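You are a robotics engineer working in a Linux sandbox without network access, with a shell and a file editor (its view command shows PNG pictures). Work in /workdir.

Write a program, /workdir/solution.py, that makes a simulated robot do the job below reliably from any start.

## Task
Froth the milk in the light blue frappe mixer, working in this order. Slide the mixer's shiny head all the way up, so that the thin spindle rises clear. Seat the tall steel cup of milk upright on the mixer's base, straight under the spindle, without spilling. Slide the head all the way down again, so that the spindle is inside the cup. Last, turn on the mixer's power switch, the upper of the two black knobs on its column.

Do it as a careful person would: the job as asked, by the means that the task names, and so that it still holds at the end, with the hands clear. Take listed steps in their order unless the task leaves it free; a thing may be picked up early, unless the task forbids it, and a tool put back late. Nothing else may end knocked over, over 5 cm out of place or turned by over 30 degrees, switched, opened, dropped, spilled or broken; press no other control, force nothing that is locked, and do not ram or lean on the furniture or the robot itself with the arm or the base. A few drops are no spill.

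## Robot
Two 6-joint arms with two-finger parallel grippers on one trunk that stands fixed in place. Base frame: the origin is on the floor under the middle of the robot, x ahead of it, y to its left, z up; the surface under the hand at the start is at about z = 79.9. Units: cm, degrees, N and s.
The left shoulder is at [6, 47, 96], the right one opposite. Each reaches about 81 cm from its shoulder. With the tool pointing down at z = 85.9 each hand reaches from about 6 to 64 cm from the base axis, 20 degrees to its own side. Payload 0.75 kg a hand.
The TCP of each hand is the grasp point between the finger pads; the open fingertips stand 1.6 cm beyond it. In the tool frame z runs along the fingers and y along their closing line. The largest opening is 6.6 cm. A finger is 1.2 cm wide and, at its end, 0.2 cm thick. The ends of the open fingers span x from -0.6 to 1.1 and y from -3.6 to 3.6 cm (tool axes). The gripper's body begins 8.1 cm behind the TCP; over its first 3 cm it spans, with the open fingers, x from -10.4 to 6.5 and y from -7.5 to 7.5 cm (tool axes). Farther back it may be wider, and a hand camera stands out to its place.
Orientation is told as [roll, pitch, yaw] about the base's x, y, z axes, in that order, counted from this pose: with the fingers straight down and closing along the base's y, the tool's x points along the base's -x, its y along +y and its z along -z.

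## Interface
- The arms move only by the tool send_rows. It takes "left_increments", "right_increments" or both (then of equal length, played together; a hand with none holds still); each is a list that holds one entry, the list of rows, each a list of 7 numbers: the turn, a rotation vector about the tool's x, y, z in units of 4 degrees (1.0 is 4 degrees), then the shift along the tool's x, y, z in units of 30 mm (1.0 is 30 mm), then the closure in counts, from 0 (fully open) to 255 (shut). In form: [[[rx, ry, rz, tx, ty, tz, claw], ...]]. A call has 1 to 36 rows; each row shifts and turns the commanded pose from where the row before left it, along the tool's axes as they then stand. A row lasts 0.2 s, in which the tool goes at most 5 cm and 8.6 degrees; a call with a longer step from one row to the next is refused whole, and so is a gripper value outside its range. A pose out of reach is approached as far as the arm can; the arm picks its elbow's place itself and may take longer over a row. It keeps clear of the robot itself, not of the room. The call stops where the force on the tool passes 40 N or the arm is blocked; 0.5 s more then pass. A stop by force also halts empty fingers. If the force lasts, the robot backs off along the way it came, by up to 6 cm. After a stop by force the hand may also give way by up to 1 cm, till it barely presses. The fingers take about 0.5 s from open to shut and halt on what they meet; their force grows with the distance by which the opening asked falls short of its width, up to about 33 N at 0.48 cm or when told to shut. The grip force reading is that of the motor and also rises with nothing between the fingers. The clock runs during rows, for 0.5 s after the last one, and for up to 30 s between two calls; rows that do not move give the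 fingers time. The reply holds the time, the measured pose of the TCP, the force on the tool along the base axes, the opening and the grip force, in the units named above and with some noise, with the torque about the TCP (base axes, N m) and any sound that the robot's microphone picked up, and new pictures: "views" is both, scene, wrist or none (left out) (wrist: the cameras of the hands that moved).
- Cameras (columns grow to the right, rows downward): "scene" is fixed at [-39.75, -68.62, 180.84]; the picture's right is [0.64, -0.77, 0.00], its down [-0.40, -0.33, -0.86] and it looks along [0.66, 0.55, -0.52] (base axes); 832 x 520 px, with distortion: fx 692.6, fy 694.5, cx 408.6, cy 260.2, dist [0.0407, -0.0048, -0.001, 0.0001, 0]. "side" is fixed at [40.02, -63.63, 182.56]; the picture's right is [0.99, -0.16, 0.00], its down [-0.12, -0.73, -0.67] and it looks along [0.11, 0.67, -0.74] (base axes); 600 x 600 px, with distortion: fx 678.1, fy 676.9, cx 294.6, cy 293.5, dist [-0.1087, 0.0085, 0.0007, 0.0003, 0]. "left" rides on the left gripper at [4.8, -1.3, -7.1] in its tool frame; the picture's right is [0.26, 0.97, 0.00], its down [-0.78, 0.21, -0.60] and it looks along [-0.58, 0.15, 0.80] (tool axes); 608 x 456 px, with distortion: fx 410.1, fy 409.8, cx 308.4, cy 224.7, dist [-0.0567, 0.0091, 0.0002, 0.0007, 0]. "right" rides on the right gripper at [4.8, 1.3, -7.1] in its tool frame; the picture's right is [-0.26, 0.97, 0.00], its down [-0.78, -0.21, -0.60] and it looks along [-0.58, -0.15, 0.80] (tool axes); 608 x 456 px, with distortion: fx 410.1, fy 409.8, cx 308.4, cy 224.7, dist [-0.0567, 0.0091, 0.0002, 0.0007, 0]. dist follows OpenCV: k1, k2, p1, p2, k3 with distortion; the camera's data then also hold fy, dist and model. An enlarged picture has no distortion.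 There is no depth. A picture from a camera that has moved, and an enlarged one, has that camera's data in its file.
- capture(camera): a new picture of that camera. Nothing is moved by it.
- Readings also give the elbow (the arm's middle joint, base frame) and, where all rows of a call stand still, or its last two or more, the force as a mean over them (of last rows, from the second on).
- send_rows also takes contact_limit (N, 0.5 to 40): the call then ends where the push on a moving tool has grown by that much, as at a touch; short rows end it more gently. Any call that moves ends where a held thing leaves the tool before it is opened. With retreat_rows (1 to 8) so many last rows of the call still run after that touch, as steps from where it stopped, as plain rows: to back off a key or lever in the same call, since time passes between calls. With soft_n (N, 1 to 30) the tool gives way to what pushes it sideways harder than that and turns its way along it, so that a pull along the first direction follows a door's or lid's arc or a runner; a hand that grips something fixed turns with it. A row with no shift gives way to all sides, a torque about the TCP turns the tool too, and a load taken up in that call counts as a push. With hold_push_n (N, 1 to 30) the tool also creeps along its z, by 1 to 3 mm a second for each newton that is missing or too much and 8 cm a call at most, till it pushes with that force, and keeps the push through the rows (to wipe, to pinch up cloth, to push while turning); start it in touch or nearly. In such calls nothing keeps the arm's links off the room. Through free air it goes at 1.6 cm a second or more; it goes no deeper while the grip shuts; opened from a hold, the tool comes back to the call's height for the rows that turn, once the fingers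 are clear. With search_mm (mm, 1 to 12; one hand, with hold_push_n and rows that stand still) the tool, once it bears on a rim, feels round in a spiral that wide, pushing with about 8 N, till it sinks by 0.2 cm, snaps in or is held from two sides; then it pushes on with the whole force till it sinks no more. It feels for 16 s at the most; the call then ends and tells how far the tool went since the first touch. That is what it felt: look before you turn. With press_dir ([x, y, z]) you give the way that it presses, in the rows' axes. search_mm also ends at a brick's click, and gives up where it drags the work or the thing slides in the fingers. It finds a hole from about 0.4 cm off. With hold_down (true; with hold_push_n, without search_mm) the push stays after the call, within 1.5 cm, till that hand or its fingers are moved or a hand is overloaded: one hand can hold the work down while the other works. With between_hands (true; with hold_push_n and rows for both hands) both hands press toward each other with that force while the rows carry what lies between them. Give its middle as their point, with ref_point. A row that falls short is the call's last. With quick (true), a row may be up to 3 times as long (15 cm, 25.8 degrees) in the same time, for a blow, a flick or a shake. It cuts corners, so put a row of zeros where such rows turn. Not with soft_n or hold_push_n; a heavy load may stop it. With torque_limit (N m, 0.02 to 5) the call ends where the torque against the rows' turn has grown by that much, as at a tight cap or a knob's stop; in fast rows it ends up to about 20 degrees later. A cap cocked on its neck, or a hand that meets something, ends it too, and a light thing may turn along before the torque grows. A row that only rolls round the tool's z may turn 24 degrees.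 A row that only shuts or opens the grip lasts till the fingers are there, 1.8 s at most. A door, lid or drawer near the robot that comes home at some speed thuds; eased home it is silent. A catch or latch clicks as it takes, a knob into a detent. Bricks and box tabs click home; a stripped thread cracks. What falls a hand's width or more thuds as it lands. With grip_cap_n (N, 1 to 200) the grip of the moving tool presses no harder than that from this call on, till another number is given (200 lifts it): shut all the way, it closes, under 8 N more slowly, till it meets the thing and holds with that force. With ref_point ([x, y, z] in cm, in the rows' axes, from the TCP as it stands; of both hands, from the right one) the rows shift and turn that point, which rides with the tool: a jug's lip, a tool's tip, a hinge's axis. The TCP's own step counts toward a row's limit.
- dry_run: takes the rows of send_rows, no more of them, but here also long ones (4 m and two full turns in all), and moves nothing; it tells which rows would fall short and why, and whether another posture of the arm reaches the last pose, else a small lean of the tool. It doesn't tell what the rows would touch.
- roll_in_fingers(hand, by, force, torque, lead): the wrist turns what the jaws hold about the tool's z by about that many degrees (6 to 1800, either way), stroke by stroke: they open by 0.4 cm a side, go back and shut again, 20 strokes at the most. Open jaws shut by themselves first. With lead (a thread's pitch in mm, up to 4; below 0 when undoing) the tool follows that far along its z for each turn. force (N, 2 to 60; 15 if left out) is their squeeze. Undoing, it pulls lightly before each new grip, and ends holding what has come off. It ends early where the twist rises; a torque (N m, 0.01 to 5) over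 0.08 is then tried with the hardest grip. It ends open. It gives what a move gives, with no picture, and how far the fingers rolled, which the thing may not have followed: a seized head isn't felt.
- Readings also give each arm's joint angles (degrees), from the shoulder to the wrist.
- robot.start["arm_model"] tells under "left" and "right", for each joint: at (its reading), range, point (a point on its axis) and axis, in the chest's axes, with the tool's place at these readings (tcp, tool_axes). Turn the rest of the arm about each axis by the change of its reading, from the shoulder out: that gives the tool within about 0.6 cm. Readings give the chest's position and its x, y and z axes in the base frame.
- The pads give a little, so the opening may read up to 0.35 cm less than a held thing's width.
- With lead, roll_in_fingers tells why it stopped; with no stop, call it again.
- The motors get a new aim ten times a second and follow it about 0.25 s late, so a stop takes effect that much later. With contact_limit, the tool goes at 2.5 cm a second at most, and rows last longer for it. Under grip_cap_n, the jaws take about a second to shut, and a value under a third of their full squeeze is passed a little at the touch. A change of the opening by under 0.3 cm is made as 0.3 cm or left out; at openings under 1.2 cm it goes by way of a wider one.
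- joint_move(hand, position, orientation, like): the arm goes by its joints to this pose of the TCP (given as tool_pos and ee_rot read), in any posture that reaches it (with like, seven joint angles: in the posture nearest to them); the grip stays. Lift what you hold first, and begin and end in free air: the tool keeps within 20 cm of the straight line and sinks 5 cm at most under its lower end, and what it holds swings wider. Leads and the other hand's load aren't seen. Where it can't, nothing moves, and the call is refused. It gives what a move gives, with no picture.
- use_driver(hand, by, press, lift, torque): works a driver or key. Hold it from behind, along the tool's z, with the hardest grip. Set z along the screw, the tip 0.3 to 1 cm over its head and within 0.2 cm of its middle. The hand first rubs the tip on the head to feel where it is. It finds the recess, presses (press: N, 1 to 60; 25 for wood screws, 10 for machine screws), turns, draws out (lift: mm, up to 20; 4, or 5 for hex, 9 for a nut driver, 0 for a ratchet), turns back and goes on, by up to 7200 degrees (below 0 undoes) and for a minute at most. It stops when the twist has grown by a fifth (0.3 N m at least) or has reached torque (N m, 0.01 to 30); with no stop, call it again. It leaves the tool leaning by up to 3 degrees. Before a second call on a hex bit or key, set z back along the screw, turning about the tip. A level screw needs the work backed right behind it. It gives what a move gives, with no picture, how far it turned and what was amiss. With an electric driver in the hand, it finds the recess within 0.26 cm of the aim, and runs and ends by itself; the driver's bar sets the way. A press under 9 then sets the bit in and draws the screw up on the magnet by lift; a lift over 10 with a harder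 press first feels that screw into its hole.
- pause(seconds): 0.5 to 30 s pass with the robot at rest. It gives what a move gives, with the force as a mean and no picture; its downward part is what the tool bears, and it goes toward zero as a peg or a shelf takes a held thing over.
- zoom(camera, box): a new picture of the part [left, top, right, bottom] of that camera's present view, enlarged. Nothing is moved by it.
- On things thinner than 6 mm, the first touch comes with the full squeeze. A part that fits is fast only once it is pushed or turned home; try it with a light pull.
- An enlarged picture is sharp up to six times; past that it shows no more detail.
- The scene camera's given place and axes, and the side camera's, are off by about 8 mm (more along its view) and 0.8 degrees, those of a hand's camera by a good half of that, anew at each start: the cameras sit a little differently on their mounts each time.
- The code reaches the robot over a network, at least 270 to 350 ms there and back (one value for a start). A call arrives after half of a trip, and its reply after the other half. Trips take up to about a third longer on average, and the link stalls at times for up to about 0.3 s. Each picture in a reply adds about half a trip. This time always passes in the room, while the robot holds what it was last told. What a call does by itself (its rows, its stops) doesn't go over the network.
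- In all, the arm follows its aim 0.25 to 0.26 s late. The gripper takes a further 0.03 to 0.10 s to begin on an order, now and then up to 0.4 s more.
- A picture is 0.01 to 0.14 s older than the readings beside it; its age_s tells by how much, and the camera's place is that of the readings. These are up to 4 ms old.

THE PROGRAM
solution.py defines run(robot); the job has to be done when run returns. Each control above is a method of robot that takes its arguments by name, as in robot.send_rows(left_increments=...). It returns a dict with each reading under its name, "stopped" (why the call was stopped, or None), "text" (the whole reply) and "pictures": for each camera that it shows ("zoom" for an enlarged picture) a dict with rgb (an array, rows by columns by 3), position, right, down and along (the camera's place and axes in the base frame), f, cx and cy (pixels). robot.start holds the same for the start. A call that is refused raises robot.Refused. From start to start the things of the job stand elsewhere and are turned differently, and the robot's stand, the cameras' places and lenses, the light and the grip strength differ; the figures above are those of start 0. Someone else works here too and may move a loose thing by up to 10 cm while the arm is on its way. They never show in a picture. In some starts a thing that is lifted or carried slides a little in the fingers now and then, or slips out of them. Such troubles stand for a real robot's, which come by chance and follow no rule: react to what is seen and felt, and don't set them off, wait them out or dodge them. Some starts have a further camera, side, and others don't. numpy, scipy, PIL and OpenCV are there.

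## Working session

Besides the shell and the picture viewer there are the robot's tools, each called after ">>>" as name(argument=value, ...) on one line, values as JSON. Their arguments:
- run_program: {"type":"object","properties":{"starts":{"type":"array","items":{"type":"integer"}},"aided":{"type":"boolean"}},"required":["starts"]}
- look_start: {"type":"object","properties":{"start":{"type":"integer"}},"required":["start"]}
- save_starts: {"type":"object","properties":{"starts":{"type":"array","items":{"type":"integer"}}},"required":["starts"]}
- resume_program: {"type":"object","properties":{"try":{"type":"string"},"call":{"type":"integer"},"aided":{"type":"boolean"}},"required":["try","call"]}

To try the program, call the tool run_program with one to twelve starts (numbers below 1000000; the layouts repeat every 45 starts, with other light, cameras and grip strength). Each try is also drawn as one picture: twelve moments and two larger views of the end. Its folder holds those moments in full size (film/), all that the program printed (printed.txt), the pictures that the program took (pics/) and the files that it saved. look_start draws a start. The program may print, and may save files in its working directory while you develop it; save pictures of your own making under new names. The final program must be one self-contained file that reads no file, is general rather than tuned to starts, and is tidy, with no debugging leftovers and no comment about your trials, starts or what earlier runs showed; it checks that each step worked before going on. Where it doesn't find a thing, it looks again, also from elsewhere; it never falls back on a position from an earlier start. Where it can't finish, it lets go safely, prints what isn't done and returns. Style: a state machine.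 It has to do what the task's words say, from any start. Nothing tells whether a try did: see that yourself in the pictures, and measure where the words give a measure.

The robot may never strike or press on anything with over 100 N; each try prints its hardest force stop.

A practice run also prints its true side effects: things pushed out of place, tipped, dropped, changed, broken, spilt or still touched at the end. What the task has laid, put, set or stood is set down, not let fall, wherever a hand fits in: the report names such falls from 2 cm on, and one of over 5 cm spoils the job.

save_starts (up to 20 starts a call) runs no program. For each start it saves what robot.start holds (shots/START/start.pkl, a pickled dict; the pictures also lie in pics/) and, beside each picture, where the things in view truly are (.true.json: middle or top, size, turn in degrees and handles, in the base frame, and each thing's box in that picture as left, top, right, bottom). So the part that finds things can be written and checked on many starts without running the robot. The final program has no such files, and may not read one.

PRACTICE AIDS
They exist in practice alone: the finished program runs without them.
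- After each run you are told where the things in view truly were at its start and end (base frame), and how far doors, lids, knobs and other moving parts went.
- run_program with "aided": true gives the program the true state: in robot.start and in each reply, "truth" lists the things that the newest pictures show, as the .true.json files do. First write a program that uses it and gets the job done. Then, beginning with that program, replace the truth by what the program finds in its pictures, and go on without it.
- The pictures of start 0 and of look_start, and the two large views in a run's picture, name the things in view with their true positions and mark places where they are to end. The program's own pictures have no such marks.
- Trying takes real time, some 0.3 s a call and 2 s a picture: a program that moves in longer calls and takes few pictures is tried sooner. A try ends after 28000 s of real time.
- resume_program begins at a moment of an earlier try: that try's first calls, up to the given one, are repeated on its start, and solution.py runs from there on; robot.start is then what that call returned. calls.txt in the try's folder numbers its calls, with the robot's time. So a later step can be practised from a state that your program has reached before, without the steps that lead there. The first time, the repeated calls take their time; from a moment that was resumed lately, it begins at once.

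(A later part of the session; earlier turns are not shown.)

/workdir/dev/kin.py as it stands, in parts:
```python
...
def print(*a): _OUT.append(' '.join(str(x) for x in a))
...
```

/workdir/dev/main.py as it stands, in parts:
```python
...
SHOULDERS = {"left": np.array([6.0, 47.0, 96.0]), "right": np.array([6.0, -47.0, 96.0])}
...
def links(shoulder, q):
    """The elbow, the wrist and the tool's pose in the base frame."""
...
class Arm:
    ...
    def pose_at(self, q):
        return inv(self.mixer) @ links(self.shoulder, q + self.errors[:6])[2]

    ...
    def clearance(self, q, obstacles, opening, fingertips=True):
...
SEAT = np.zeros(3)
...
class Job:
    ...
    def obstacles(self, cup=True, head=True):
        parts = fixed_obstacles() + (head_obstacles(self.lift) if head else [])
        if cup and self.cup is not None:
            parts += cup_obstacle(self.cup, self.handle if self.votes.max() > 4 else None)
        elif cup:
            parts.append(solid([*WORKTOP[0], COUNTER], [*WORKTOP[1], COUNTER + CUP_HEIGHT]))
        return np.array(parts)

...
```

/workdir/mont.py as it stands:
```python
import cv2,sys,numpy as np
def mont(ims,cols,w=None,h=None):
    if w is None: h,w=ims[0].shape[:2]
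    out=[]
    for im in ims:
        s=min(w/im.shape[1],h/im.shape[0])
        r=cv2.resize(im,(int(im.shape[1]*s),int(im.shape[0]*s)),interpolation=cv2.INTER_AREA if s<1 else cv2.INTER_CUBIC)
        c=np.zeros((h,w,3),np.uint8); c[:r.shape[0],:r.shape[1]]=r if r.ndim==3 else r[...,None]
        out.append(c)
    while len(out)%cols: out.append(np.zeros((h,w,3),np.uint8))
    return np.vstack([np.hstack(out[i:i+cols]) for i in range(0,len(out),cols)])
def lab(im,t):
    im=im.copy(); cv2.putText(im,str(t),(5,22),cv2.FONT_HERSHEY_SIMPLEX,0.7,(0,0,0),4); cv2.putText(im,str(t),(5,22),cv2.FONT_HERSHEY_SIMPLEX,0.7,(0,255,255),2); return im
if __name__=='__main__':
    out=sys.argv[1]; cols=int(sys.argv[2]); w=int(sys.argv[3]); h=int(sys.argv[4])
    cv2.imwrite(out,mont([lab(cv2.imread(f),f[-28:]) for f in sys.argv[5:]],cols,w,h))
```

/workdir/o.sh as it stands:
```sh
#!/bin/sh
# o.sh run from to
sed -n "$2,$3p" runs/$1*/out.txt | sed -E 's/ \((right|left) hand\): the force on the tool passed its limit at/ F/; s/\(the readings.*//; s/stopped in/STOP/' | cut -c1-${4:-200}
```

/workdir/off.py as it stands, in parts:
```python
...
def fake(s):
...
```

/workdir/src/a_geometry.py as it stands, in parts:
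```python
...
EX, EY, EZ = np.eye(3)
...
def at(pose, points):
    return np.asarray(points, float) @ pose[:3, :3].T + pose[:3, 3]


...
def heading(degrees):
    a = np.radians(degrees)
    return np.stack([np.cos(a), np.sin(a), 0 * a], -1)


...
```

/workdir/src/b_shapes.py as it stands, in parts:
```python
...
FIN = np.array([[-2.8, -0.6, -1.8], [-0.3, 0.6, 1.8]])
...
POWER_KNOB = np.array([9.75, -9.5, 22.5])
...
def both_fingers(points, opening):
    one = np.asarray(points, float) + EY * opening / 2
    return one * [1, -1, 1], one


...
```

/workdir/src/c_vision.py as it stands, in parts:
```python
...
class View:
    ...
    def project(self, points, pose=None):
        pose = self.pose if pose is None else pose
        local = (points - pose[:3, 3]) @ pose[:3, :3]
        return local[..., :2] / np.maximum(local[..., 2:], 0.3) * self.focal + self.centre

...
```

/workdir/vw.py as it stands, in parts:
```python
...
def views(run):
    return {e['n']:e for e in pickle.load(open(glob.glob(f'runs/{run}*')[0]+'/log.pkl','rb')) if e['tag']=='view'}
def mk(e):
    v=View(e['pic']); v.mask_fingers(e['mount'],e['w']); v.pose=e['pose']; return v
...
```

>>> run_program(starts=[7], aided=true)

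```text
start 7: the program ran to its end; ended at 343 s after 163 calls; force stops 5, the hardest at 40 N; side effects: none; picture: runs/018_start7/film.png
truly, at the start (base frame, cm): mixer head middle [65.8, -13.2, 107.2], slid to 12.0 (shut 0.0, open 12.0); tall mixer cup middle [57.8, 13.2, 86.1], turned 166.0 degrees; mixer cup stand top [64.8, -13.2, 83.4], turned -94.0 degrees; power switch of the frappe mixer middle [73.0, -23.2, 105.8], turned to 0.0 degrees (shut 0.0, open 90.0); still water key middle [52.1, -45.4, 114.8], slid to -0.0 (shut 0.0, open 0.4); sparkling water key middle [51.5, -55.4, 114.8], slid to -0.0 (shut 0.0, open 0.4); juicer cover middle [57.0, 43.2, 117.8], turned to 0.0 degrees (shut 0.0, open 95.0); juicer start key middle [56.8, 40.5, 132.4], slid to -0.0 (shut 0.0, open 0.4); power switch of the orange juicer middle [55.4, 29.6, 132.4], turned to 90.0 degrees (shut 0.0, open 90.0); left squeezing drum middle [67.5, 49.8, 119.4], turned to -0.0 degrees (shut 0.0, open 360.0); right squeezing drum middle [66.5, 35.8, 119.4], turned to -0.0 degrees (shut 0.0, open 360.0); white-lidded ginseng canister middle [40.6, 74.6, 88.5], turned -94.0 degrees; peel drawer middle [64.1, 53.0, 88.8], slid to 0.0 (shut 0.0, open 11.0)
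truly, at the end (base frame, cm): mixer head middle [65.8, -13.2, 107.2], slid to 12.0 (shut 0.0, open 12.0); tall mixer cup middle [65.7, -14.4, 89.1], turned 121.0 degrees; mixer cup stand top [64.8, -13.2, 83.4], turned -94.0 degrees; power switch of the frappe mixer middle [73.0, -23.2, 105.8], turned to 0.2 degrees (shut 0.0, open 90.0); mixer speed knob middle [73.0, -22.7, 98.8], turned to 0.0 degrees (shut 0.0, open 90.0); mixer spindle middle [64.8, -13.2, 91.3], turned to 0.0 degrees (shut 0.0, open 360.0); still water key middle [52.1, -45.4, 114.8], slid to -0.0 (shut 0.0, open 0.4); juicer cover middle [57.0, 43.2, 117.8], turned to 0.0 degrees (shut 0.0, open 95.0); juicer start key middle [56.8, 40.5, 132.4], slid to -0.0 (shut 0.0, open 0.4); sparkling water key middle [51.5, -55.4, 114.8], slid to -0.0 (shut 0.0, open 0.4); power switch of the orange juicer middle [55.4, 29.6, 132.4], turned to 90.0 degrees (shut 0.0, open 90.0); left squeezing drum middle [67.5, 49.8, 119.4], turned to -0.0 degrees (shut 0.0, open 360.0); right squeezing drum middle [66.5, 35.8, 119.4], turned to -0.0 degrees (shut 0.0, open 360.0); white-lidded ginseng canister middle [40.6, 74.6, 88.5], turned -94.0 degrees; peel drawer middle [64.1, 53.0, 88.8], slid to 0.0 (shut 0.0, open 11.0)
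truly, parts that move: mixer head slides from 0 (shut) to 120 (open) mm: 120 at the start, -0 to 120 on the way, 120 at the end; power switch of the frappe mixer turns from 0 (shut) to 90 (open) degrees: 0 at the start, 0 to 0.2 on the way, 0.2 at the end; still water key slides from 0 (shut) to 4 (open) mm: -0 at the start, -0 to -0 on the way, -0 at the end; sparkling water key slides from 0 (shut) to 4 (open) mm: -0 at the start, -0 to -0 on the way, -0 at the end; juicer cover turns from 0 (shut) to 95 (open) degrees: 0 at the start, 0 to 0 on the way, 0 at the end; juicer start key slides from 0 (shut) to 4 (open) mm: -0 at the start, -0 to -0 on the way, -0 at the end; power switch of the orange juicer turns from 0 (shut) to 90 (open) degrees: 90 at the start, 90 to 90 on the way, 90 at the end; left squeezing drum turns from 0 (shut) to 360 (open) degrees: -0 at the start, -0 to -0 on the way, -0 at the end
Could not turn on the power: it kept failing. Not done: turn on the power.
Traceback (most recent call last):
  File "solution.py", line 1391, in run
    try: body(job)
         ~~~~^^^^^
  File "solution.py", line 1388, in body
    def body(job): job.run()
                   ~~~~~~~^^
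  File "solution.py", line 1030, in run
    self.withdraw(arm)
    ~~~~~~~~~~~~~^^^^^
  File "solution.py", line 1095, in withdraw
    arm.travel(arm.home, self.obstacles())
    ~~~~~~~~~~^^^^^^^^^^^^^^^^^^^^^^^^^^^^
  File "solution.py", line 819, in travel
    raise GiveUp(f"the {self.side} arm has no free way")
<run_path>.GiveUp: the right arm has no free way

[1, 1, 1, 2, 2, 1, 6, 0] stops 5
```

```bash
cd /workdir && wc -l runs/018*/out.txt && grep -n "==" runs/018*/out.txt
```

```text
184 runs/018_start7/out.txt
10:== FIND_MIXER -> RAISE_HEAD
33:== RAISE_HEAD -> FIND_CUP
37:== FIND_CUP -> CARRY_CUP
65:== CARRY_CUP -> CARRY_CUP
86:== CARRY_CUP -> SEAT_CUP
99:== SEAT_CUP -> SEAT_CUP
105:== SEAT_CUP -> LOWER_HEAD
125:== LOWER_HEAD -> SWITCH_ON
```

View /workdir/runs/018_start7/film.png

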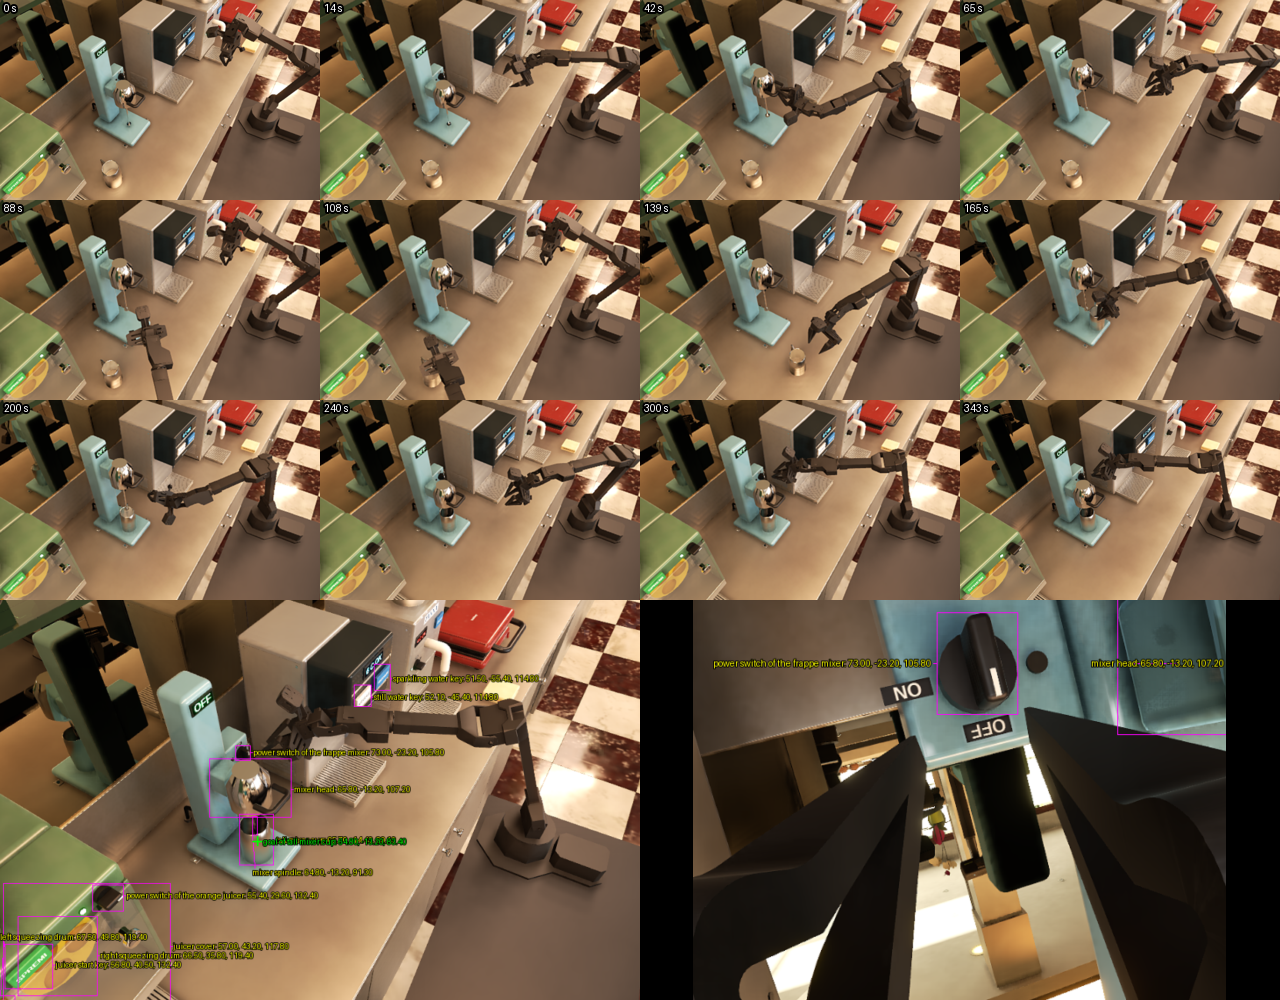

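```bash
cd /workdir && ./o.sh 018 44 146 230
```

```text
look 8 l 3 dq [0.1 0. 0. 0.9 0.9 1.6] off [0.1 0.13 0.06]
87.7 l travel<look_at [-17.5 10.7 20.4] e [0. 0. 0.2] F [-13 16 -4] w 6.6 q [-50 29 62 4 43 -9] C[-10.4 26.2 -3.1] t0 h-10 H12.0 K0.0
look 9 l 4 dq [-0. 0.1 0.1 1.2 0.9 1.3] off [-0.23 -0.08 0.12]
92.0 l travel<look_at [-22.4 31.2 17.6] e [-0.1 -0.2 0.3] F [12 -12 -1] w 6.6 q [-50 13 90 42 67 25] C[-10.4 26.2 -3.1] t0 h-10 H12.0 K0.0
look 10 l 5 dq [-0.1 -0. -0.1 1.2 1.6 1. ] off [0.23 -0.17 -0.26]
cups 0.80 [-10.75 26.13 -3. ]
handle 351 -0.3
96.6 l travel<carry_cup [-18.7 26.9 13. ] e [0.1 0. 0.3] F [1 -2 6] w 6.6 q [-38 15 94 2 37 -7] C[-10.4 26.2 -3.1] t0 h-10 H12.0 K0.0
98.3 l grip<carry_cup [-18.7 26.9 13. ] e [0.1 0. 0.3] F [0 -1 4] w 2.79 q [-38 15 94 2 37 -8] C[-10.4 26.2 -3.1] t0 h-10 H12.0 K0.0
100.8 l line<carry_cup [-12.5 23.4 11.5] e [0.1 0.1 0.3] F [-17 11 -3] w 2.79 q [-37 29 75 2 42 -6] C[-10.4 26.2 -3.1] t0 h-10 H12.0 K0.0
102.4 l settle<carry_cup [-12.5 23.4 11.3] e [0.1 0. 0.1] F [1 -2 7] w 2.79 q [-37 29 75 2 42 -6] C[-10.4 26.2 -3.1] t0 h-10 H12.0 K0.0
104.9 l line<carry_cup [-11.9 23. 8.1] e [-0. 0. -0.1] F [-2 0 6] w 2.79 q [-37 33 75 2 38 -6] C[-10.4 26.2 -3.1] t0 h-10 H12.0 K0.0
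106.5 l grip<carry_cup [-11.9 23. 8.1] e [-0. 0. -0.1] F [-3 2 6] w 0.46 q [-37 33 76 2 38 -7] C[-10.1 26. -2.9] t2 h-13 H12.0 K0.0
108.2 l line<bring_cup [-12. 23.1 9. ] e [-0.1 0.1 -0.4] F [1 -2 -14] w 0.44 q [-37 32 75 1 40 -6] C[-10.1 26.2 -1.9] t4 h-14 H12.0 K0.0
109.8 l settle<bring_cup [-11.8 23. 9.5] e [0.1 0. 0. ] F [2 -2 -12] w 0.44 q [-37 32 74 2 41 -6] C[-9.9 26.1 -1.4] t4 h-14 H12.0 K0.0
114.7 l line<bring_cup [-27.1 8.3 9.8] e [0.1 -0.1 0.4] F [-11 18 -4] w 0.44 q [-58 29 78 2 39 -7] C[-24.3 10.7 -1. ] t5 h-34 H12.0 K0.0
116.4 l settle<bring_cup [-27.3 8.3 9.5] e [-0.1 -0.1 0.1] F [2 -3 4] w 0.44 q [-58 29 78 2 39 -6] C[-24.4 10.8 -1.2] t5 h-35 H12.0 K0.0
118.7 l line<bring_cup [-27.2 8.3 8.1] e [-0. -0.2 0.2] F [4 -7 9] w 0.44 q [-58 30 80 2 36 -7] C[-24.3 10.7 -2.7] t5 h-35 H12.0 K0.0
120.3 l relax<bring_cup [-27.1 8.3 8.1] e [0. 0. 0.] F [1 -1 -4] w 0.44 q [-58 30 80 3 36 -8] C[-24.3 10.7 -2.7] t5 h-34 H12.0 K0.0
122.0 l grip<carry_cup [-27. 8.3 8.1] e [0.2 0.1 0. ] F [2 0 -4] w 2.84 q [-58 30 80 3 36 -8] C[-24. 10.9 -3.1] t0 h-35 H12.0 K0.0
125.6 l line<carry_cup [-32.2 14.4 12.9] e [0.1 0. 0.2] F [10 -15 -1] w 2.84 q [-59 13 98 4 35 -10] C[-24. 10.9 -3.1] t0 h-35 H12.0 K0.0
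== CARRY_CUP -> CARRY_CUP
130.6 l travel<withdraw [-39.5 57.5 32.5] e [-0.2 -0.1 0.2] F [3 -2 -7] w 2.84 q [0 -20 91 0 109 0] C[-24. 10.9 -3.1] t0 h-35 H12.0 K0.0
134.7 r travel<look_at [-33.4 3.2 18.7] e [0.3 -0. -0.1] F [-10 -14 -6] w 6.58 q [55 18 73 4 84 3] C[-24. 10.9 -3.1] t0 h-35 H12.0 K0.0
look 11 r 5 dq [0.7 0.1 0. -3.8 0. 0.8] off [0. 0. 0.]
cups 0.76 [-23.88 10.96 -3. ]
handle 327 6.9
138.5 r travel<carry_cup [-29.4 4.7 12.9] e [0.2 -0.1 0. ] F [11 13 -1] w 6.58 q [48 9 107 29 28 -37] C[-24. 10.9 -3.1] t0 h-35 H12.0 K0.0
140.6 r grip<carry_cup [-29.4 4.8 13. ] e [0.2 -0. 0.1] F [10 12 0] w 2.77 q [48 9 107 30 28 -39] C[-24. 10.9 -3.1] t0 h-35 H12.0 K0.0
143.0 r line<carry_cup [-27. 11.5 11.4] e [0.3 -0.2 0. ] F [-9 -13 -2] w 2.77 q [51 22 90 23 30 -30] C[-24. 10.9 -3.1] t0 h-35 H12.0 K0.0
144.7 r settle<carry_cup [-27.2 11.7 11.4] e [0. 0.1 -0. ] F [-8 -10 0] w 2.77 q [51 22 90 23 30 -30] C[-24. 10.9 -3.1] t0 h-35 H12.0 K0.0
147.2 r line<carry_cup [-27. 12.3 8.3] e [-0. -0.1 -0.1] F [-2 -3 4] w 2.77 q [51 26 91 27 26 -33] C[-24. 10.9 -3.1] t0 h-35 H12.0 K0.0
148.8 r grip<carry_cup [-27. 12.4 8.2] e [-0.1 -0. -0.2] F [-6 -7 4] w 0.66 q [51 26 91 27 26 -33] C[-24.1 11. -2.9] t2 h-35 H12.0 K0.0
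150.7 r line<bring_cup [-26.9 12.4 9.5] e [0. 0. -0.2] F [1 2 -12] w 0.64 q [51 25 89 24 28 -30] C[-23.7 11. -1.5] t5 h-35 H12.0 K0.0
154.3 r line<bring_cup [-17.4 2.7 9.6] e [-0.2 0.2 -0.1] F [14 12 -8] w 0.64 q [37 22 95 30 27 -37] C[-14.5 0.7 -1.2] t5 h-46 H12.0 K0.0
156.4 r line<bring_cup [-17.4 2.6 13. ] e [-0.2 0.1 -0.1] F [1 1 -11] w 0.64 q [37 19 92 25 32 -32] C[-14.5 0.6 2.1] t5 h-46 H12.0 K0.0
159.7 r line<bring_cup [-6.7 -0.2 13. ] e [-0.2 0.3 0.3] F [-20 -7 -4] w 0.64 q [26 32 71 30 42 -41] C[-3.8 -2.2 2.1] t5 h-47 H12.0 K0.0
161.3 r settle<bring_cup [-6.6 -0.5 12.6] e [-0.1 -0. -0.1] F [4 2 2] w 0.64 q [26 32 72 29 42 -41] C[-3.8 -2.6 1.8] t5 h-48 H12.0 K0.0
163.5 r line<bring_cup [-6.6 -0.5 11.3] e [-0.1 -0. 0. ] F [-1 0 3] w 0.64 q [26 33 73 30 40 -42] C[-3.7 -2.5 0.4] t6 h-48 H12.0 K0.0
165.1 r relax<bring_cup [-6.5 -0.5 11.3] e [0.1 0. 0. ] F [1 1 -1] w 0.64 q [26 33 73 31 40 -43] C[-3.6 -2.5 0.5] t6 h-48 H12.0 K0.0
166.8 r grip<carry_cup [-6.5 -0.6 11.3] e [0.1 -0.1 0.1] F [-9 -4 -4] w 2.84 q [26 33 73 30 40 -43] C[-3.2 -2.7 -0.1] t0 h-47 H12.0 K0.0
170.4 r line<carry_cup [-10.8 -7.2 16. ] e [0. 0.1 0.2] F [18 8 0] w 2.84 q [22 17 90 34 41 -50] C[-3.2 -2.7 -0.1] t0 h-47 H12.0 K0.0
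== CARRY_CUP -> SEAT_CUP
174.1 r travel<look_at [-15.2 -9.2 20. ] e [-0. 0.1 -0. ] F [-10 -11 -4] w 2.84 q [44 17 82 -37 71 -33] C[-3.2 -2.7 -0.1] t0 h-47 H12.0 K0.0
175.8 r grip<look_at [-15.2 -9.2 20. ] e [-0. 0.1 -0. ] F [-8 -9 -2] w 6.6 q [44 17 82 -37 71 -33] C[-3.2 -2.7 -0.1] t0 h-47 H12.0 K0.0
look 12 r 6 dq [0.7 0.2 0. -3.8 -0.1 0.7] off [0.07 0.02 -0.03]
cups 0.75 [-3.05 -2.85 0. ]
handle 315 6.8
181.3 r travel<seat_cup [-9.2 -11.3 8.7] e [0.2 -0.1 0.2] F [2 1 5] w 6.6 q [14 21 109 100 29 -118] C[-3.2 -2.7 -0.1] t0 h-47 H12.0 K0.0
182.9 r grip<seat_cup [-9.1 -11.4 8.6] e [0.3 -0.2 0.2] F [2 0 5] w 4.8 q [14 21 110 101 28 -119] C[-3.2 -2.7 -0.1] t0 h-47 H12.0 K0.0
185.4 r line<seat_cup [-6.2 -7.7 5. ] e [0.3 -0.3 0.3] F [-11 -6 6] w 4.8 q [17 31 100 107 26 -122] C[-3.2 -2.7 -0.1] t0 h-47 H12.0 K0.0
187.1 r settle<seat_cup [-6.4 -7.4 4.8] e [0.1 -0. 0. ] F [2 0 3] w 4.8 q [18 31 101 107 26 -122] C[-3.2 -2.7 -0.1] t0 h-47 H12.0 K0.0
190.5 r line<seat_cup [-3.3 -4.2 4.6] e [-0. -0.1 -0.2] F [-15 -6 4] w 4.82 q [20 37 88 95 23 -108] C[-0.6 -0.3 -0.1] t0 h-54 H12.0 K0.0
192.4 r line<seat_cup [-2.8 -3.7 4.6] e [0. -0. -0.1] F [-15 -6 6] w 4.82 q [20 39 86 92 23 -105] C[0. 0.2 -0.1] t0 h-55 H12.0 K0.0
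195.0 r line<seat_cup [-6.9 -8.9 8.8] e [-0.1 0.1 -0.1] F [14 6 -8] w 4.8 q [16 25 102 94 27 -109] C[0. 0.2 -0.1] t0 h-55 H12.0 K0.0
== SEAT_CUP -> SEAT_CUP
200.1 r travel<look_at [-10. -8.6 20.2] e [0.1 -0.1 0. ] F [4 2 -6] w 4.8 q [41 16 93 -63 49 -47] C[0. 0.2 -0.1] t0 h-55 H12.0 K0.0
201.8 r grip<look_at [-10. -8.5 20.4] e [0.2 -0.1 0.2] F [2 -1 -8] w 6.6 q [41 16 93 -63 49 -47] C[0. 0.2 -0.1] t0 h-55 H12.0 K0.0
look 13 r 7 dq [0.7 0.2 0.1 -3.9 -0.2 0.8] off [0.05 -0. 0.02]
cups 0.67 [0.05 0.14 0. ]
handle 306 7.9
== SEAT_CUP -> LOWER_HEAD
206.7 r travel<slide_head [-15.6 0.8 33.8] e [-0. 0. -0.3] F [-9 -12 -1] w 6.6 q [56 21 88 -110 72 26] C[0. 0.2 -0.1] t0 h-55 H12.0 K0.0
208.3 r grip<slide_head [-15.6 0.9 33.9] e [0. 0.1 -0.2] F [-7 -9 0] w 4.4 q [56 21 87 -110 72 26] C[0. 0.2 -0.1] t0 h-55 H12.0 K0.0
210.4 r line<slide_head [-11.7 0.5 35. ] e [0.1 -0. -0.1] F [-12 -14 -2] w 4.4 q [52 24 81 -110 67 24] C[0. 0.2 -0.1] t0 h-55 H12.0 K0.0
212.6 r line<slide_head [-8.9 0.4 35.8] e [-0. 0. -0.1] F [-12 -12 -3] w 4.4 q [49 27 75 -110 63 22] C[0. 0.2 -0.1] t0 h-55 H12.0 K0.0
214.3 r grip<slide_head [-8.9 0.4 35.9] e [0. 0. -0.] F [-8 -7 -1] w 1.25 q [49 27 75 -110 63 21] C[0. 0.2 -0.1] t0 h-55 H11.9 K0.0
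216.5 r pull_bar<slide_head [-8.8 0.4 33.7] e [0.1 -0. 0.2] F [4 -1 11] w 1.17 q [50 27 74 -100 62 15] C[0. 0.2 -0.1] t0 h-55 H9.6 K0.0
218.8 r pull_bar<slide_head [-8.7 0.5 31.4] e [0.1 0. 0.1] F [9 6 14] w 1.12 q [50 27 73 -90 60 10] C[0. 0.2 -0.1] t0 h-55 H7.3 K0.0
221.1 r pull_bar<slide_head [-8.7 0.4 29.1] e [0.1 -0. 0.1] F [5 4 12] w 1.12 q [49 27 72 -81 58 4] C[0. 0.2 -0.1] t0 h-55 H5.0 K0.0
223.3 r pull_bar<slide_head [-8.7 0.5 26.8] e [0. -0.1 0.1] F [-1 -2 9] w 1.1 q [49 27 71 -71 57 -4] C[0. 0.2 -0.1] t0 h-55 H2.7 K0.0
225.8 r pull_bar<slide_head [-8.7 0.4 24.8] e [0.1 -0.1 0.4] F [3 3 13] w 1.1 q [47 27 70 -61 55 -11] C[0. 0.2 -0.1] t0 h-55 H0.7 K0.0
228.1 r pull_bar<slide_head [-8.6 0.4 24.1] e [0.1 -0.1 1.4] F [-4 -3 14] w 1.1 q [46 26 69 -50 53 -20] C[0. 0.2 -0.1] t0 h-55 H0.0 K0.0
230.1 r pull_bar<slide_head [-8.6 0.4 24.1] e [0.2 -0.1 1.4] F [-5 -7 16] w 1.1 q [44 25 68 -42 52 -26] C[0. 0.2 -0.1] t0 h-55 H0.0 K0.0
231.8 r relax<slide_head [-8.6 0.4 24.1] e [-0. -0. 0.] F [9 8 4] w 1.08 q [44 25 68 -42 52 -27] C[0. 0.2 -0.1] t0 h-55 H0.0 K0.0
233.4 r grip<slide_head [-8.7 0.4 24. ] e [-0.1 -0.1 -0.1] F [-4 -4 -5] w 4.38 q [44 25 68 -42 52 -27] C[0. 0.2 -0.1] t0 h-55 H0.0 K0.0
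235.9 r line<slide_head [-14.4 -0.2 28. ] e [-0.1 -0. -0.1] F [13 16 4] w 4.38 q [49 16 74 -42 58 -25] C[0. 0.2 -0.1] t0 h-55 H0.0 K0.0
239.6 r travel<look_at [-25.3 -12. 24.5] e [-0.3 0.1 0.1] F [9 9 5] w 4.38 q [38 -17 115 -7 39 16] C[0. 0.2 -0.1] t0 h-55 H0.0 K0.0
241.2 r grip<look_at [-25.3 -12. 24.4] e [-0.3 0.1 0.1] F [9 9 4] w 6.58 q [37 -17 115 -7 39 16] C[0. 0.2 -0.1] t0 h-55 H0.0 K0.0
look 14 r 8 dq [0.7 0.2 0.1 -3.9 -0.2 0.8] off [-0.05 -0.12 0.13]
lift 0.53 0.00
== LOWER_HEAD -> SWITCH_ON
244.6 r travel<look_at [-7. -12.9 23.5] e [-0.1 0.1 0.2] F [-15 -5 -5] w 6.58 q [22 13 81 1 47 5] C[0. 0.2 -0.1] t0 h-55 H0.0 K0.0
look 15 r 9 dq [0.7 0.2 0.1 -3.9 -0.2 0.8] off [0.01 0.03 -0. ]
knob 167 2
247.1 r grip<switch_on [-6.9 -13. 23.5] e [-0.1 0.1 0.2] F [-15 -5 -6] w 2.97 q [22 13 81 1 47 4] C[0. 0.2 -0.1] t0 h-55 H0.0 K0.0
249.1 r travel<switch_on [0.5 -12.5 27.6] e [0. -0.2 -0. ] F [-16 -4 -3] w 2.97 q [20 18 75 -6 28 12] C[0. 0.2 -0.1] t0 h-55 H0.0 K0.0
251.6 r line<switch_on [5.8 -10.6 24.5] e [0. -0.2 0. ] F [-22 -7 -6] w 2.97 q [19 31 61 -4 29 11] C[0. 0.2 -0.1] t0 h-55 H0.0 K0.0
253.7 r line<switch_on [7.2 -10. 23.7] e [0. 0. 0.] F [10 3 10] w 2.99 q [19 35 55 -4 31 11] C[0. 0.2 -0.1] t0 h-55 H0.0 K0.0 STOP row 7 F 40 N 
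255.2 r grip<back_off [7.2 -10. 23.7] e [0. -0. -0.] F [10 4 9] w 2.99 q [19 35 55 -4 31 11] C[0. 0.2 -0.1] t0 h-55 H0.0 K0.1
257.4 r line<back_off [2.3 -12. 27.7] e [-0. -0.2 0.9] F [22 8 4] w 2.97 q [20 22 70 -6 28 13] C[0. 0.2 -0.1] t0 h-55 H0.0 K0.1
259.5 r travel<look_at [-7. -13.1 24. ] e [-0.1 -0.1 0.7] F [17 6 2] w 2.97 q [22 12 82 0 45 5] C[0. 0.2 -0.1] t0 h-55 H0.0 K0.1
261.2 r grip<look_at [-7. -13.1 23.9] e [-0.2 -0.1 0.6] F [19 6 4] w 6.58 q [22 12 82 1 45 4] C[0. 0.2 -0.1] t0 h-55 H0.0 K0.1
look 16 r 10 dq [0.7 0.3 0.1 -3.9 -0.2 0.8] off [-0.01 0.02 -0.03]
knob 159 0
263.7 r grip<switch_on [-7.1 -13. 23.9] e [-0.3 0. 0.6] F [13 6 1] w 2.97 q [22 12 82 1 45 4] C[0. 0.2 -0.1] t0 h-55 H0.0 K0.1
266.0 r travel<switch_on [0. -12.7 28.1] e [-0.1 -0.3 1.1] F [0 0 6] w 2.97 q [20 15 83 -12 16 16] C[0. 0.2 -0.1] t0 h-55 H0.0 K0.1
268.5 r line<switch_on [5.6 -10.6 24.7] e [-0.1 -0.2 0.5] F [-20 -6 -6] w 2.97 q [19 28 68 -8 18 13] C[0. 0.2 -0.1] t0 h-55 H0.0 K0.1
270.1 r settle<switch_on [5.6 -10.6 24.5] e [-0.1 -0.2 0.3] F [2 2 5] w 2.97 q [19 29 68 -7 18 12] C[0. 0.2 -0.1] t0 h-55 H0.0 K0.1
271.8 r settle<switch_on [5.6 -10.6 24.3] e [-0. -0.2 0.1] F [2 1 6] w 2.97 q [19 29 69 -9 17 14] C[0. 0.2 -0.1] t0 h-55 H0.0 K0.1
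273.4 r settle<switch_on [5.6 -10.5 24.2] e [-0.1 -0. 0. ] F [1 0 6] w 2.97 q [19 29 69 -8 17 13] C[0. 0.2 -0.1] t0 h-55 H0.0 K0.1
275.7 r line<switch_on [7. -9.7 23.2] e [0. 0. 0.] F [6 4 7] w 2.97 q [20 33 63 -8 19 13] C[0. 0.2 -0.1] t0 h-55 H0.0 K0.1 STOP row 7 F 40 N 
277.1 r grip<back_off [7. -9.7 23.2] e [-0. -0. 0.] F [4 2 7] w 2.97 q [20 33 63 -8 19 13] C[0. 0.2 -0.1] t0 h-55 H0.0 K0.1
```

```bash
cd /workdir && ls runs/018*/film runs/018*/pics | head -70; grep -n "STOP\|stopped" runs/018*/out.txt | cut -c1-260; python3 -c "
import pickle
L=pickle.load(open('runs/018_start7/log.pkl','rb'))
s=[e for e in L if e.get('r',{}).get('stopped')]
print(s[0]['r']['text'][:900])
print([t for t in s[0]['r']['truth'] if 'power switch of the frappe' in t['name']])
"; cat vw.py
```

```text
runs/018_start7/film:
00_0s.png
01_14s.png
02_42s.png
03_65s.png
04_88s.png
05_108s.png
06_139s.png
07_165s.png
08_200s.png
09_240s.png
10_300s.png
11_343s.png

runs/018_start7/pics:
000_left.json
000_left.png
000_right.json
000_right.png
000_scene.json
000_scene.png
000_side.json
000_side.png
001_left.json
001_left.png
002_right.json
002_right.png
003_scene.json
003_scene.png
004_side.json
004_side.png
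006_right.json
006_right.png
009_right.json
009_right.png
011_right.json
011_right.png
014_right.json
014_right.png
042_right.json
042_right.png
043_zoom.json
043_zoom.png
044_zoom.json
044_zoom.png
048_left.json
048_left.png
051_left.json
051_left.png
053_left.json
053_left.png
056_left.json
056_left.png
058_left.json
058_left.png
081_right.json
081_right.png
104_right.json
104_right.png
116_right.json
116_right.png
137_right.json
137_right.png
139_right.json
139_right.png
149_right.json
149_right.png
163_right.json
163_right.png
175_right.json
132:253.7 r line<switch_on [7.2 -10. 23.7] e [0. 0. 0.] F [10 3 10] w 2.99 q [19 35 55 -4 31 11] C[0. 0.2 -0.1] t0 h-55 H0.0 K0.0 stopped in row 7 (right hand): the force on the tool passed its limit at 40 N (the readings are from after the stop); the commande
145:275.7 r line<switch_on [7. -9.7 23.2] e [0. 0. 0.] F [6 4 7] w 2.97 q [20 33 63 -8 19 13] C[0. 0.2 -0.1] t0 h-55 H0.0 K0.1 stopped in row 7 (right hand): the force on the tool passed its limit at 40 N (the readings are from after the stop); the commanded p
157:296.4 r line<switch_on [7.1 -9.6 23.5] e [0. 0. 0.] F [7 3 7] w 2.97 q [20 33 61 -7 21 13] C[0. 0.2 -0.1] t0 h-55 H0.0 K0.1 stopped in row 7 (right hand): the force on the tool passed its limit at 40 N (the readings are from after the stop); the commanded 
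168:315.4 r line<switch_on [7.1 -9.9 23.6] e [0. 0. 0.] F [6 2 7] w 2.97 q [20 33 62 -7 21 12] C[0. 0.2 -0.1] t0 h-55 H0.0 K0.1 stopped in row 7 (right hand): the force on the tool passed its limit at 40 N (the readings are from after the stop); the commanded 
182:339.1 r line<switch_on [7.2 -10. 23.5] e [0. 0. 0.] F [11 4 9] w 2.99 q [19 35 54 -4 32 11] C[0. 0.2 -0.1] t0 h-55 H0.0 K0.1 stopped in row 7 (right hand): the force on the tool passed its limit at 40 N (the readings are from after the stop); the commanded
t: 253.7
left_tool_pos: [29.82, 46.83, 116.09]
left_ee_rot: [-0.5, -0.6, -0.3]
left_contact_force: [0.2, -0.6, -0.1]
left_ft_torque: [0.05, 0.01, 0.02]
left_grip_width: 2.84
left_grip_force: 0.1
left_joint angles: [0.0, -20.1, 0.0, 91.0, 0.5, 108.5, -0.2]
left_elbow: [1.3, 47.0, 126.18]
right_tool_pos: [71.57, -24.62, 106.98]
right_ee_rot: [10.7, -58.6, 4.5]
right_contact_force: [9.8, 3.4, 10.1]
right_ft_torque: [-0.1, 0.48, -0.26]
right_grip_width: 2.99
right_grip_force: 0.0
right_joint angles: [19.4, 35.1, 0.0, 54.7, -4.0, 31.1, 11.1]
right_elbow: [26.9, -39.6, 117.09]
right joints allow a turn about the tool's z of: [160.0, -180.0]
chest position: [-0.05, -0.01, 96.0]
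chest axes: [[1.0, 0.0, 0.0006], [0.0, 1.0, 0.0001], [-0.0006, -0.0001, 1.0]]
stops so far: 1, the hardest at 40 N
stopped in row 7 (right hand): the force on the tool passed its limit at 40 N (the readings are from afte
[{'name': 'power switch of the frappe mixer', 'centre': [73.0, -23.2, 105.8], 'handles': [[72.2, -23.2, 105.8]], 'moves': 'turns', 'axis': [1.0, -0.07, 0.0], 'pivot': [74.1, -23.3, 105.8], 'now': 0.0, 'shut_open': [0.0, 90.0]}]
import sys,pickle; sys.path.insert(0,'dev')
from main import *
from mont import mont,lab
np.set_printoptions(suppress=True,linewidth=200,precision=2)
import glob
def views(run):
    return {e['n']:e for e in pickle.load(open(glob.glob(f'runs/{run}*')[0]+'/log.pkl','rb')) if e['tag']=='view'}
def mk(e):
    v=View(e['pic']); v.mask_fingers(e['mount'],e['w']); v.pose=e['pose']; return v
def draw(v,im,P,c):
    for p in v.project(np.array(P,float)): cv2.circle(im,tuple(int(x*16) for x in np.clip(p,-99,2000)),16,c,-1,cv2.LINE_AA,4)
if __name__=='__main__':
    V=views(sys.argv[1]); ims=[]
    for n in map(int,sys.argv[2:]):
        v=mk(V[n]); im=np.ascontiguousarray(v.rgb[...,::-1].astype(np.uint8))
        draw(v,im,mixer_outline(v.eye,V[n]['screens'])[0],(0,0,255))
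        c=v.on_level(v.centre,9)
        s,f=find_cups(v,grown([c[:2]]*2,12))[0]; print(n,s,f)
        draw(v,im,cup_outline(v.eye,f[None])[0][0],(0,255,0)); draw(v,im,1.2*heading(np.arange(0,360,30))+13*EZ,(255,0,0))
        ims.append(im)
    cv2.imwrite('v/a.jpg',mont(ims,2,608,456))
```

```bash
cd /workdir && cat > kn.py <<'E'
from vw import *
V=views('018')
ims=[]
for n in (15,16,13,12):
    v=mk(V[n]); im=np.ascontiguousarray(v.rgb[...,::-1].astype(np.uint8))
    im=(255*(im/255.)**0.6).astype(np.uint8)
    c=v.project(POWER_KNOB); print(n,c,v.eye)
    x0,y0=int(c[0]-60),int(c[1]-60)
    M=np.array([[5,0,-5*x0+2],[0,5,-5*y0+2]],float)
    big=cv2.warpAffine(im,M,(600,600),flags=cv2.INTER_CUBIC)
    def d(P,col):
        for p in v.project(np.array(P,float)): cv2.circle(big,tuple(int(x) for x in np.clip(M@np.r_[p,1],-99,999)),2,col,-1)
    ring=np.roll(heading(np.arange(24)*15),1,-1)
    d(POWER_KNOB+1.7*ring,(0,0,255)); d(POWER_KNOB+1.7*ring-EX*1.0,(0,255,0))
    d([POWER_KNOB+[FIN[a,0],FIN[b,1],FIN[c_,2]] for a in (0,1) for b in (0,1) for c_ in (0,1)],(255,255,0))
    ims.append(big)
cv2.imwrite('v/a.jpg',mont(ims[:2],2,600,600))
E
python3 kn.py
```

```text
15 [313.02 269.85] [-14.94 -15.29  25.88]
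16 [312.33 256.16] [-15.11 -15.55  25.97]
13 [ 86.3  -90.32] [-15.18 -12.03  26.42]
12 [-47.02 163.05] [-20.55 -12.14  26.02]
```

View /workdir/v/a.jpg

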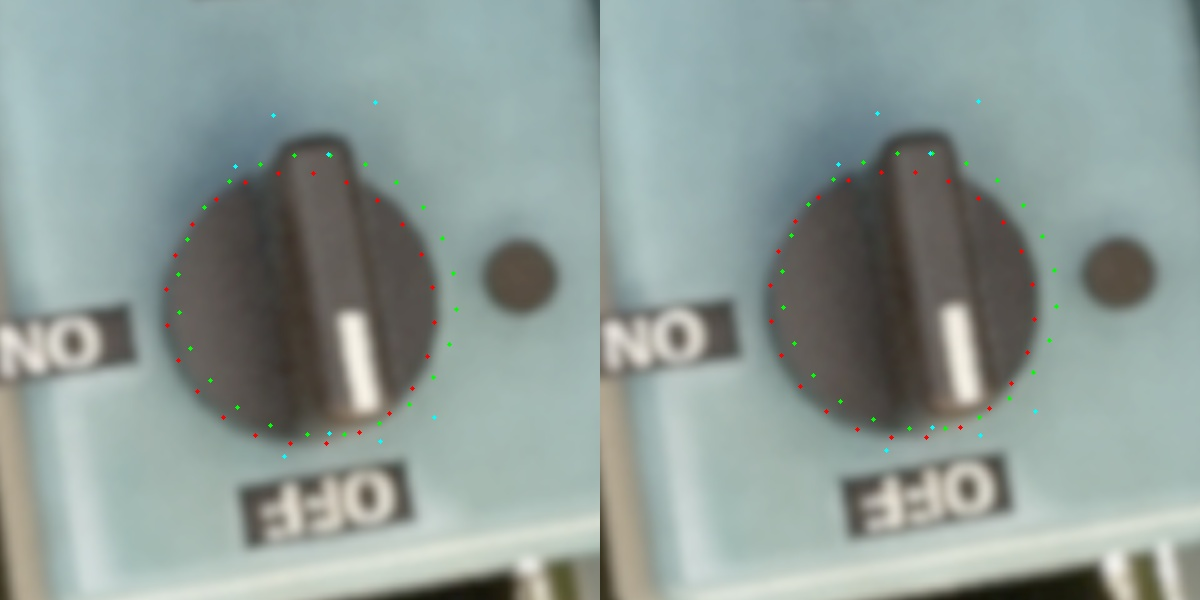

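```bash
cd /workdir && cat > kn2.py <<'E'
from vw import *
L=pickle.load(open('runs/018_start7/log.pkl','rb'))
V=views('018')
s=[e for e in L if e.get('r',{}).get('stopped')]
print(s[0]['r']['stopped'])
# pose from nearest view: pose_mixer = view.pose @ inv(mount) @ inv(fk(qv)) @ fk(q)
dq=np.array([0.7,0.3,0.1,-3.9,-0.2,0.8])
e=V[16]
fk=lambda q: links(SHOULDERS['right'],q+dq)[2]
A=e['pose']@inv(e['mount'])@inv(fk(e['q']))
for x in s:
    P=A@fk(x['q'])
    tips=np.vstack(both_fingers([[-0.1,0,1.6],[0.9,0,1.6]],3.0))
    print(P[:3,3],P[:3,2],at(P,tips).round(1).tolist())
for n in V: print(n, V[n]['pose'][:3,3])
E
python3 kn2.py; sed -n '/^def knob_angle/,/^$/p' src/c_vision.py; grep -n "^def \|^class \|    def " src/c_vision.py
```

```text
stopped in row 7 (right hand): the force on the tool passed its limit at 40 N (the readings are from after the stop); the commanded pose is now the measured one
[  7.18 -10.09  23.77] [ 0.81  0.28 -0.51] [[9.0, -11.0, 23.0], [8.5, -11.2, 22.1], [8.1, -8.2, 23.1], [7.6, -8.3, 22.2]]
[ 7.05 -9.75 23.3 ] [ 0.86  0.31 -0.41] [[9.0, -10.6, 22.7], [8.6, -10.8, 21.8], [8.0, -7.8, 22.8], [7.6, -8.0, 21.8]]
[ 7.08 -9.67 23.53] [ 0.85  0.31 -0.42] [[9.0, -10.6, 22.9], [8.6, -10.7, 22.0], [8.0, -7.8, 23.0], [7.6, -7.9, 22.0]]
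[ 7.09 -9.99 23.66] [ 0.85  0.3  -0.43] [[9.0, -10.9, 23.1], [8.6, -11.0, 22.2], [8.0, -8.1, 23.1], [7.6, -8.2, 22.2]]
[  7.18 -10.09  23.64] [ 0.81  0.28 -0.52] [[9.0, -11.0, 22.8], [8.5, -11.2, 22.0], [8.1, -8.2, 23.0], [7.6, -8.3, 22.1]]
1 [-41.18 -19.01  32.22]
2 [-36.58   0.95  29.04]
3 [-26.08 -28.99  26.68]
4 [-27.28 -14.13  21.62]
5 [-32.86 -15.72  32.26]
6 [-35.22  22.9   33.45]
7 [-34.19  11.03  27.37]
8 [-20.86  30.01  27.67]
9 [-24.94  15.4   21.89]
10 [-27.55  34.02  23.67]
11 [-37.16  -0.81  25.47]
12 [-20.55 -12.14  26.02]
13 [-15.18 -12.03  26.42]
14 [-33.03 -15.8   26.42]
15 [-14.94 -15.29  25.88]
16 [-15.11 -15.55  25.97]
17 [-14.93 -15.45  26.  ]
18 [-14.88 -15.42  25.88]
19 [-14.65 -15.54  25.62]
def knob_angle(view):
    """How far the power knob's white stripe is turned clockwise from upright, with its contrast."""
    angles = np.arange(-40, 131, 2)
    stripe = np.roll(heading(angles + 90), 1, -1)[:, None] * np.linspace(0.5, 1.3, 6)[:, None]
    shade = view.rgb.min(-1) * view.free
    best = (0.0, 0.0)
    for shift in itertools.product([-2.25], *[np.linspace(-0.2, 0.2, 5)] * 2):
        on, left, right = (sample(shade, view.project(POWER_KNOB + shift + stripe + k * unit(np.cross(EX, stripe))))
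                           for k in (0, -0.3, 0.3))
        contrast = np.median(on - np.maximum(left, right), axis=1)
        best = max(best, (contrast.max(), angles[contrast.argmax()]))
    return best

3:def blur(image, sigma):
7:def sample(image, pixels):
13:class View:
16:    def __init__(self, picture):
32:    def eye(self):
35:    def project(self, points, pose=None):
40:    def across(self, normals):
44:    def pixels_per_cm(self, point):
47:    def on_level(self, pixel, height):
51:    def mask_fingers(self, mount, opening):
58:    def paint(self):
66:    def darkness(self):
69:    def grain(self, sigma):
77:def doubled(normals):
82:def softened(residuals, scale):
87:def slide_outline(view, level, points, normals, reach):
103:def peaks(offsets, strength):
111:def fit_outline(view, layers, outline, spread, reach):
120:    def pose(x):
144:        def misses(camera):
155:def fit_mount(picture, side):
165:def fit_mixer(view, mixer, reach, tilt):
174:def locate_mixer(view, tilt=0.3):
193:def upright(pose, height):
197:def cup_outline(eye, feet):
209:def support(places):
215:def line_scores(view, field, points, tangents):
222:def edge_field(view, sigma, contrast):
227:def cup_scores(view, field, feet):
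236:def fit_rim(view, foot):
255:def find_cups(view, area, count=1):
275:def handle_votes(view, foot):
289:def head_lift(view):
308:def knob_angle(view):
```

```bash
cd /workdir && cat off.py ed.py; ./o.sh 018 182 184; cat > t1.py <<'E'
from off import *
j=fake(7); j.cup=SEAT.copy(); j.votes[102]=8; a=j.arms[1]
for q in ([20,22,70,-6,28,13],a.home,[20,0,94,-6,28,13],[20,-35,110,-6,28,13]):
    print(a.clearance(np.array(q,float),j.obstacles(),3.0), a.pose_at(np.array(q,float))[:3,3])
s=np.array([20,22,70,-6,28,13.]);f=np.array([20,-35,110,-6,28,13.])
print([round(a.clearance(q,j.obstacles(),3.0),1) for q in np.linspace(s,f,20)])
print([round(a.clearance(q,j.obstacles(),3.0),1) for q in np.linspace(f,a.home,20)])
E
python3 t1.py
```

```text
import sys,pickle,json,glob; sys.path.insert(0,'dev')
from main import *
np.set_printoptions(suppress=True,linewidth=200,precision=2)
def fake(s):
    T={}
    for f in glob.glob(f'shots/{s}/**/*.true.json',recursive=True):
        d=json.load(open(f)); d=d if isinstance(d,list) else d['things']
        for t in d: T[t['name']]=t
    d=np.array(T['power switch of the frappe mixer']['pivot'])-T['mixer head']['handles'][0]
    M=frame(turn(EZ,bearing(d)-bearing([18.7,-9.5])),T['mixer cup stand']['top'])
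    class R: start=pickle.load(open(f'shots/{s}/start.pkl','rb'))
    j=Job(R)
    for a in j.arms:
        sign=1 if a.side=='right' else -1
        a.finger_mount=frame(turn(EZ, 90 + sign * 14.85) @ turn(EX, -36.65), (4.8, sign * 1.3, -7.1)); a.expect_mixer(M)
    c=T['tall mixer cup']; j.cup=at(inv(M),np.array(c['centre'])+1.65*heading(c.get('yaw',0))-5.75*EZ); j.cup[2]=-3
    j.votes[round((c.get('yaw',0)+180-bearing(M[:,0]))%360/3)%120]=9
    j.arm=j.nearest_arm(POWER_KNOB)
    return j
if __name__=='__main__':
  for s in range(45):
    j=fake(s); g=j.plan_bar_grasp(); a=j.arm
    q=np.array([a.joints_for(g(l)) for l in (0,1,11,12)])
    print(s,a.side[0],np.round(g.args),int(a.facing(BAR)),q[0].round(),q[3].round(),(q[1]-q[0])[:3],(q[3]-q[2])[:3])
import glob
def sub(a,b,f=None):
    fs=[f] if f else [x for x in sorted(glob.glob('/workdir/src/*.py')) if a in open(x).read()]
    assert len(fs)==1,(len(fs),a)
    s=open(fs[0]).read(); assert s.count(a)==1,(s.count(a),a); open(fs[0],'w').write(s.replace(a,b))
def between(start,end,new):
    fs=[x for x in sorted(glob.glob('/workdir/src/*.py')) if start in open(x).read()]
    assert len(fs)==1,(len(fs),start)
    s=open(fs[0]).read(); i=s.index(start); j=s.index(end,i+1) if end else len(s); open(fs[0],'w').write(s[:i]+new+s[j:])
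339.1 r line<switch_on [7.2 -10. 23.5] e [0. 0. 0.] F [11 4 9] w 2.99 q [19 35 54 -4 32 11] C[0. 0.2 -0.1] t0 h-55 H0.0 K0.1 STOP row 7 F 40 N 
340.5 r grip<back_off [7.2 -10. 23.5] e [0. 0. 0.] F [12 4 9] w 2.99 q [19 35 54 -4 32 11] C[0. 0.2 -0.1] t0 h-55 H0.0 K0.2
342.8 r line<back_off [2.6 -12.2 26.8] e [0.2 -0.4 0.1] F [22 6 4] w 2.97 q [20 23 69 -5 30 12] C[0. 0.2 -0.1] t0 h-55 H0.0 K0.2
3.5143035742804885 [  2.59 -12.66  27.19]
8.727577362599497 [-32.46 -36.02  32.41]
-0.6769008969716197 [ -7.67 -17.19  29.96]
8.240818206854938 [-22.98 -23.94  43.91]
[np.float64(3.5), np.float64(3.0), np.float64(2.5), np.float64(1.9), np.float64(1.4), np.float64(0.8), np.float64(0.2), np.float64(-0.4), np.float64(-0.6), np.float64(0.3), np.float64(0.9), np.float64(1.4), np.float64(1.6), np.float64(2.3), np.float64(3.4), np.float64(4.2), np.float64(5.0), np.float64(5.9), np.float64(7.0), np.float64(8.2)]
[np.float64(8.2), np.float64(7.9), np.float64(7.7), np.float64(7.8), np.float64(7.9), np.float64(8.1), np.float64(8.4), np.float64(8.9), np.float64(9.4), np.float64(10.0), np.float64(9.9), np.float64(9.4), np.float64(9.0), np.float64(8.7), np.float64(8.5), np.float64(8.4), np.float64(8.4), np.float64(8.4), np.float64(8.5), np.float64(8.7)]
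```

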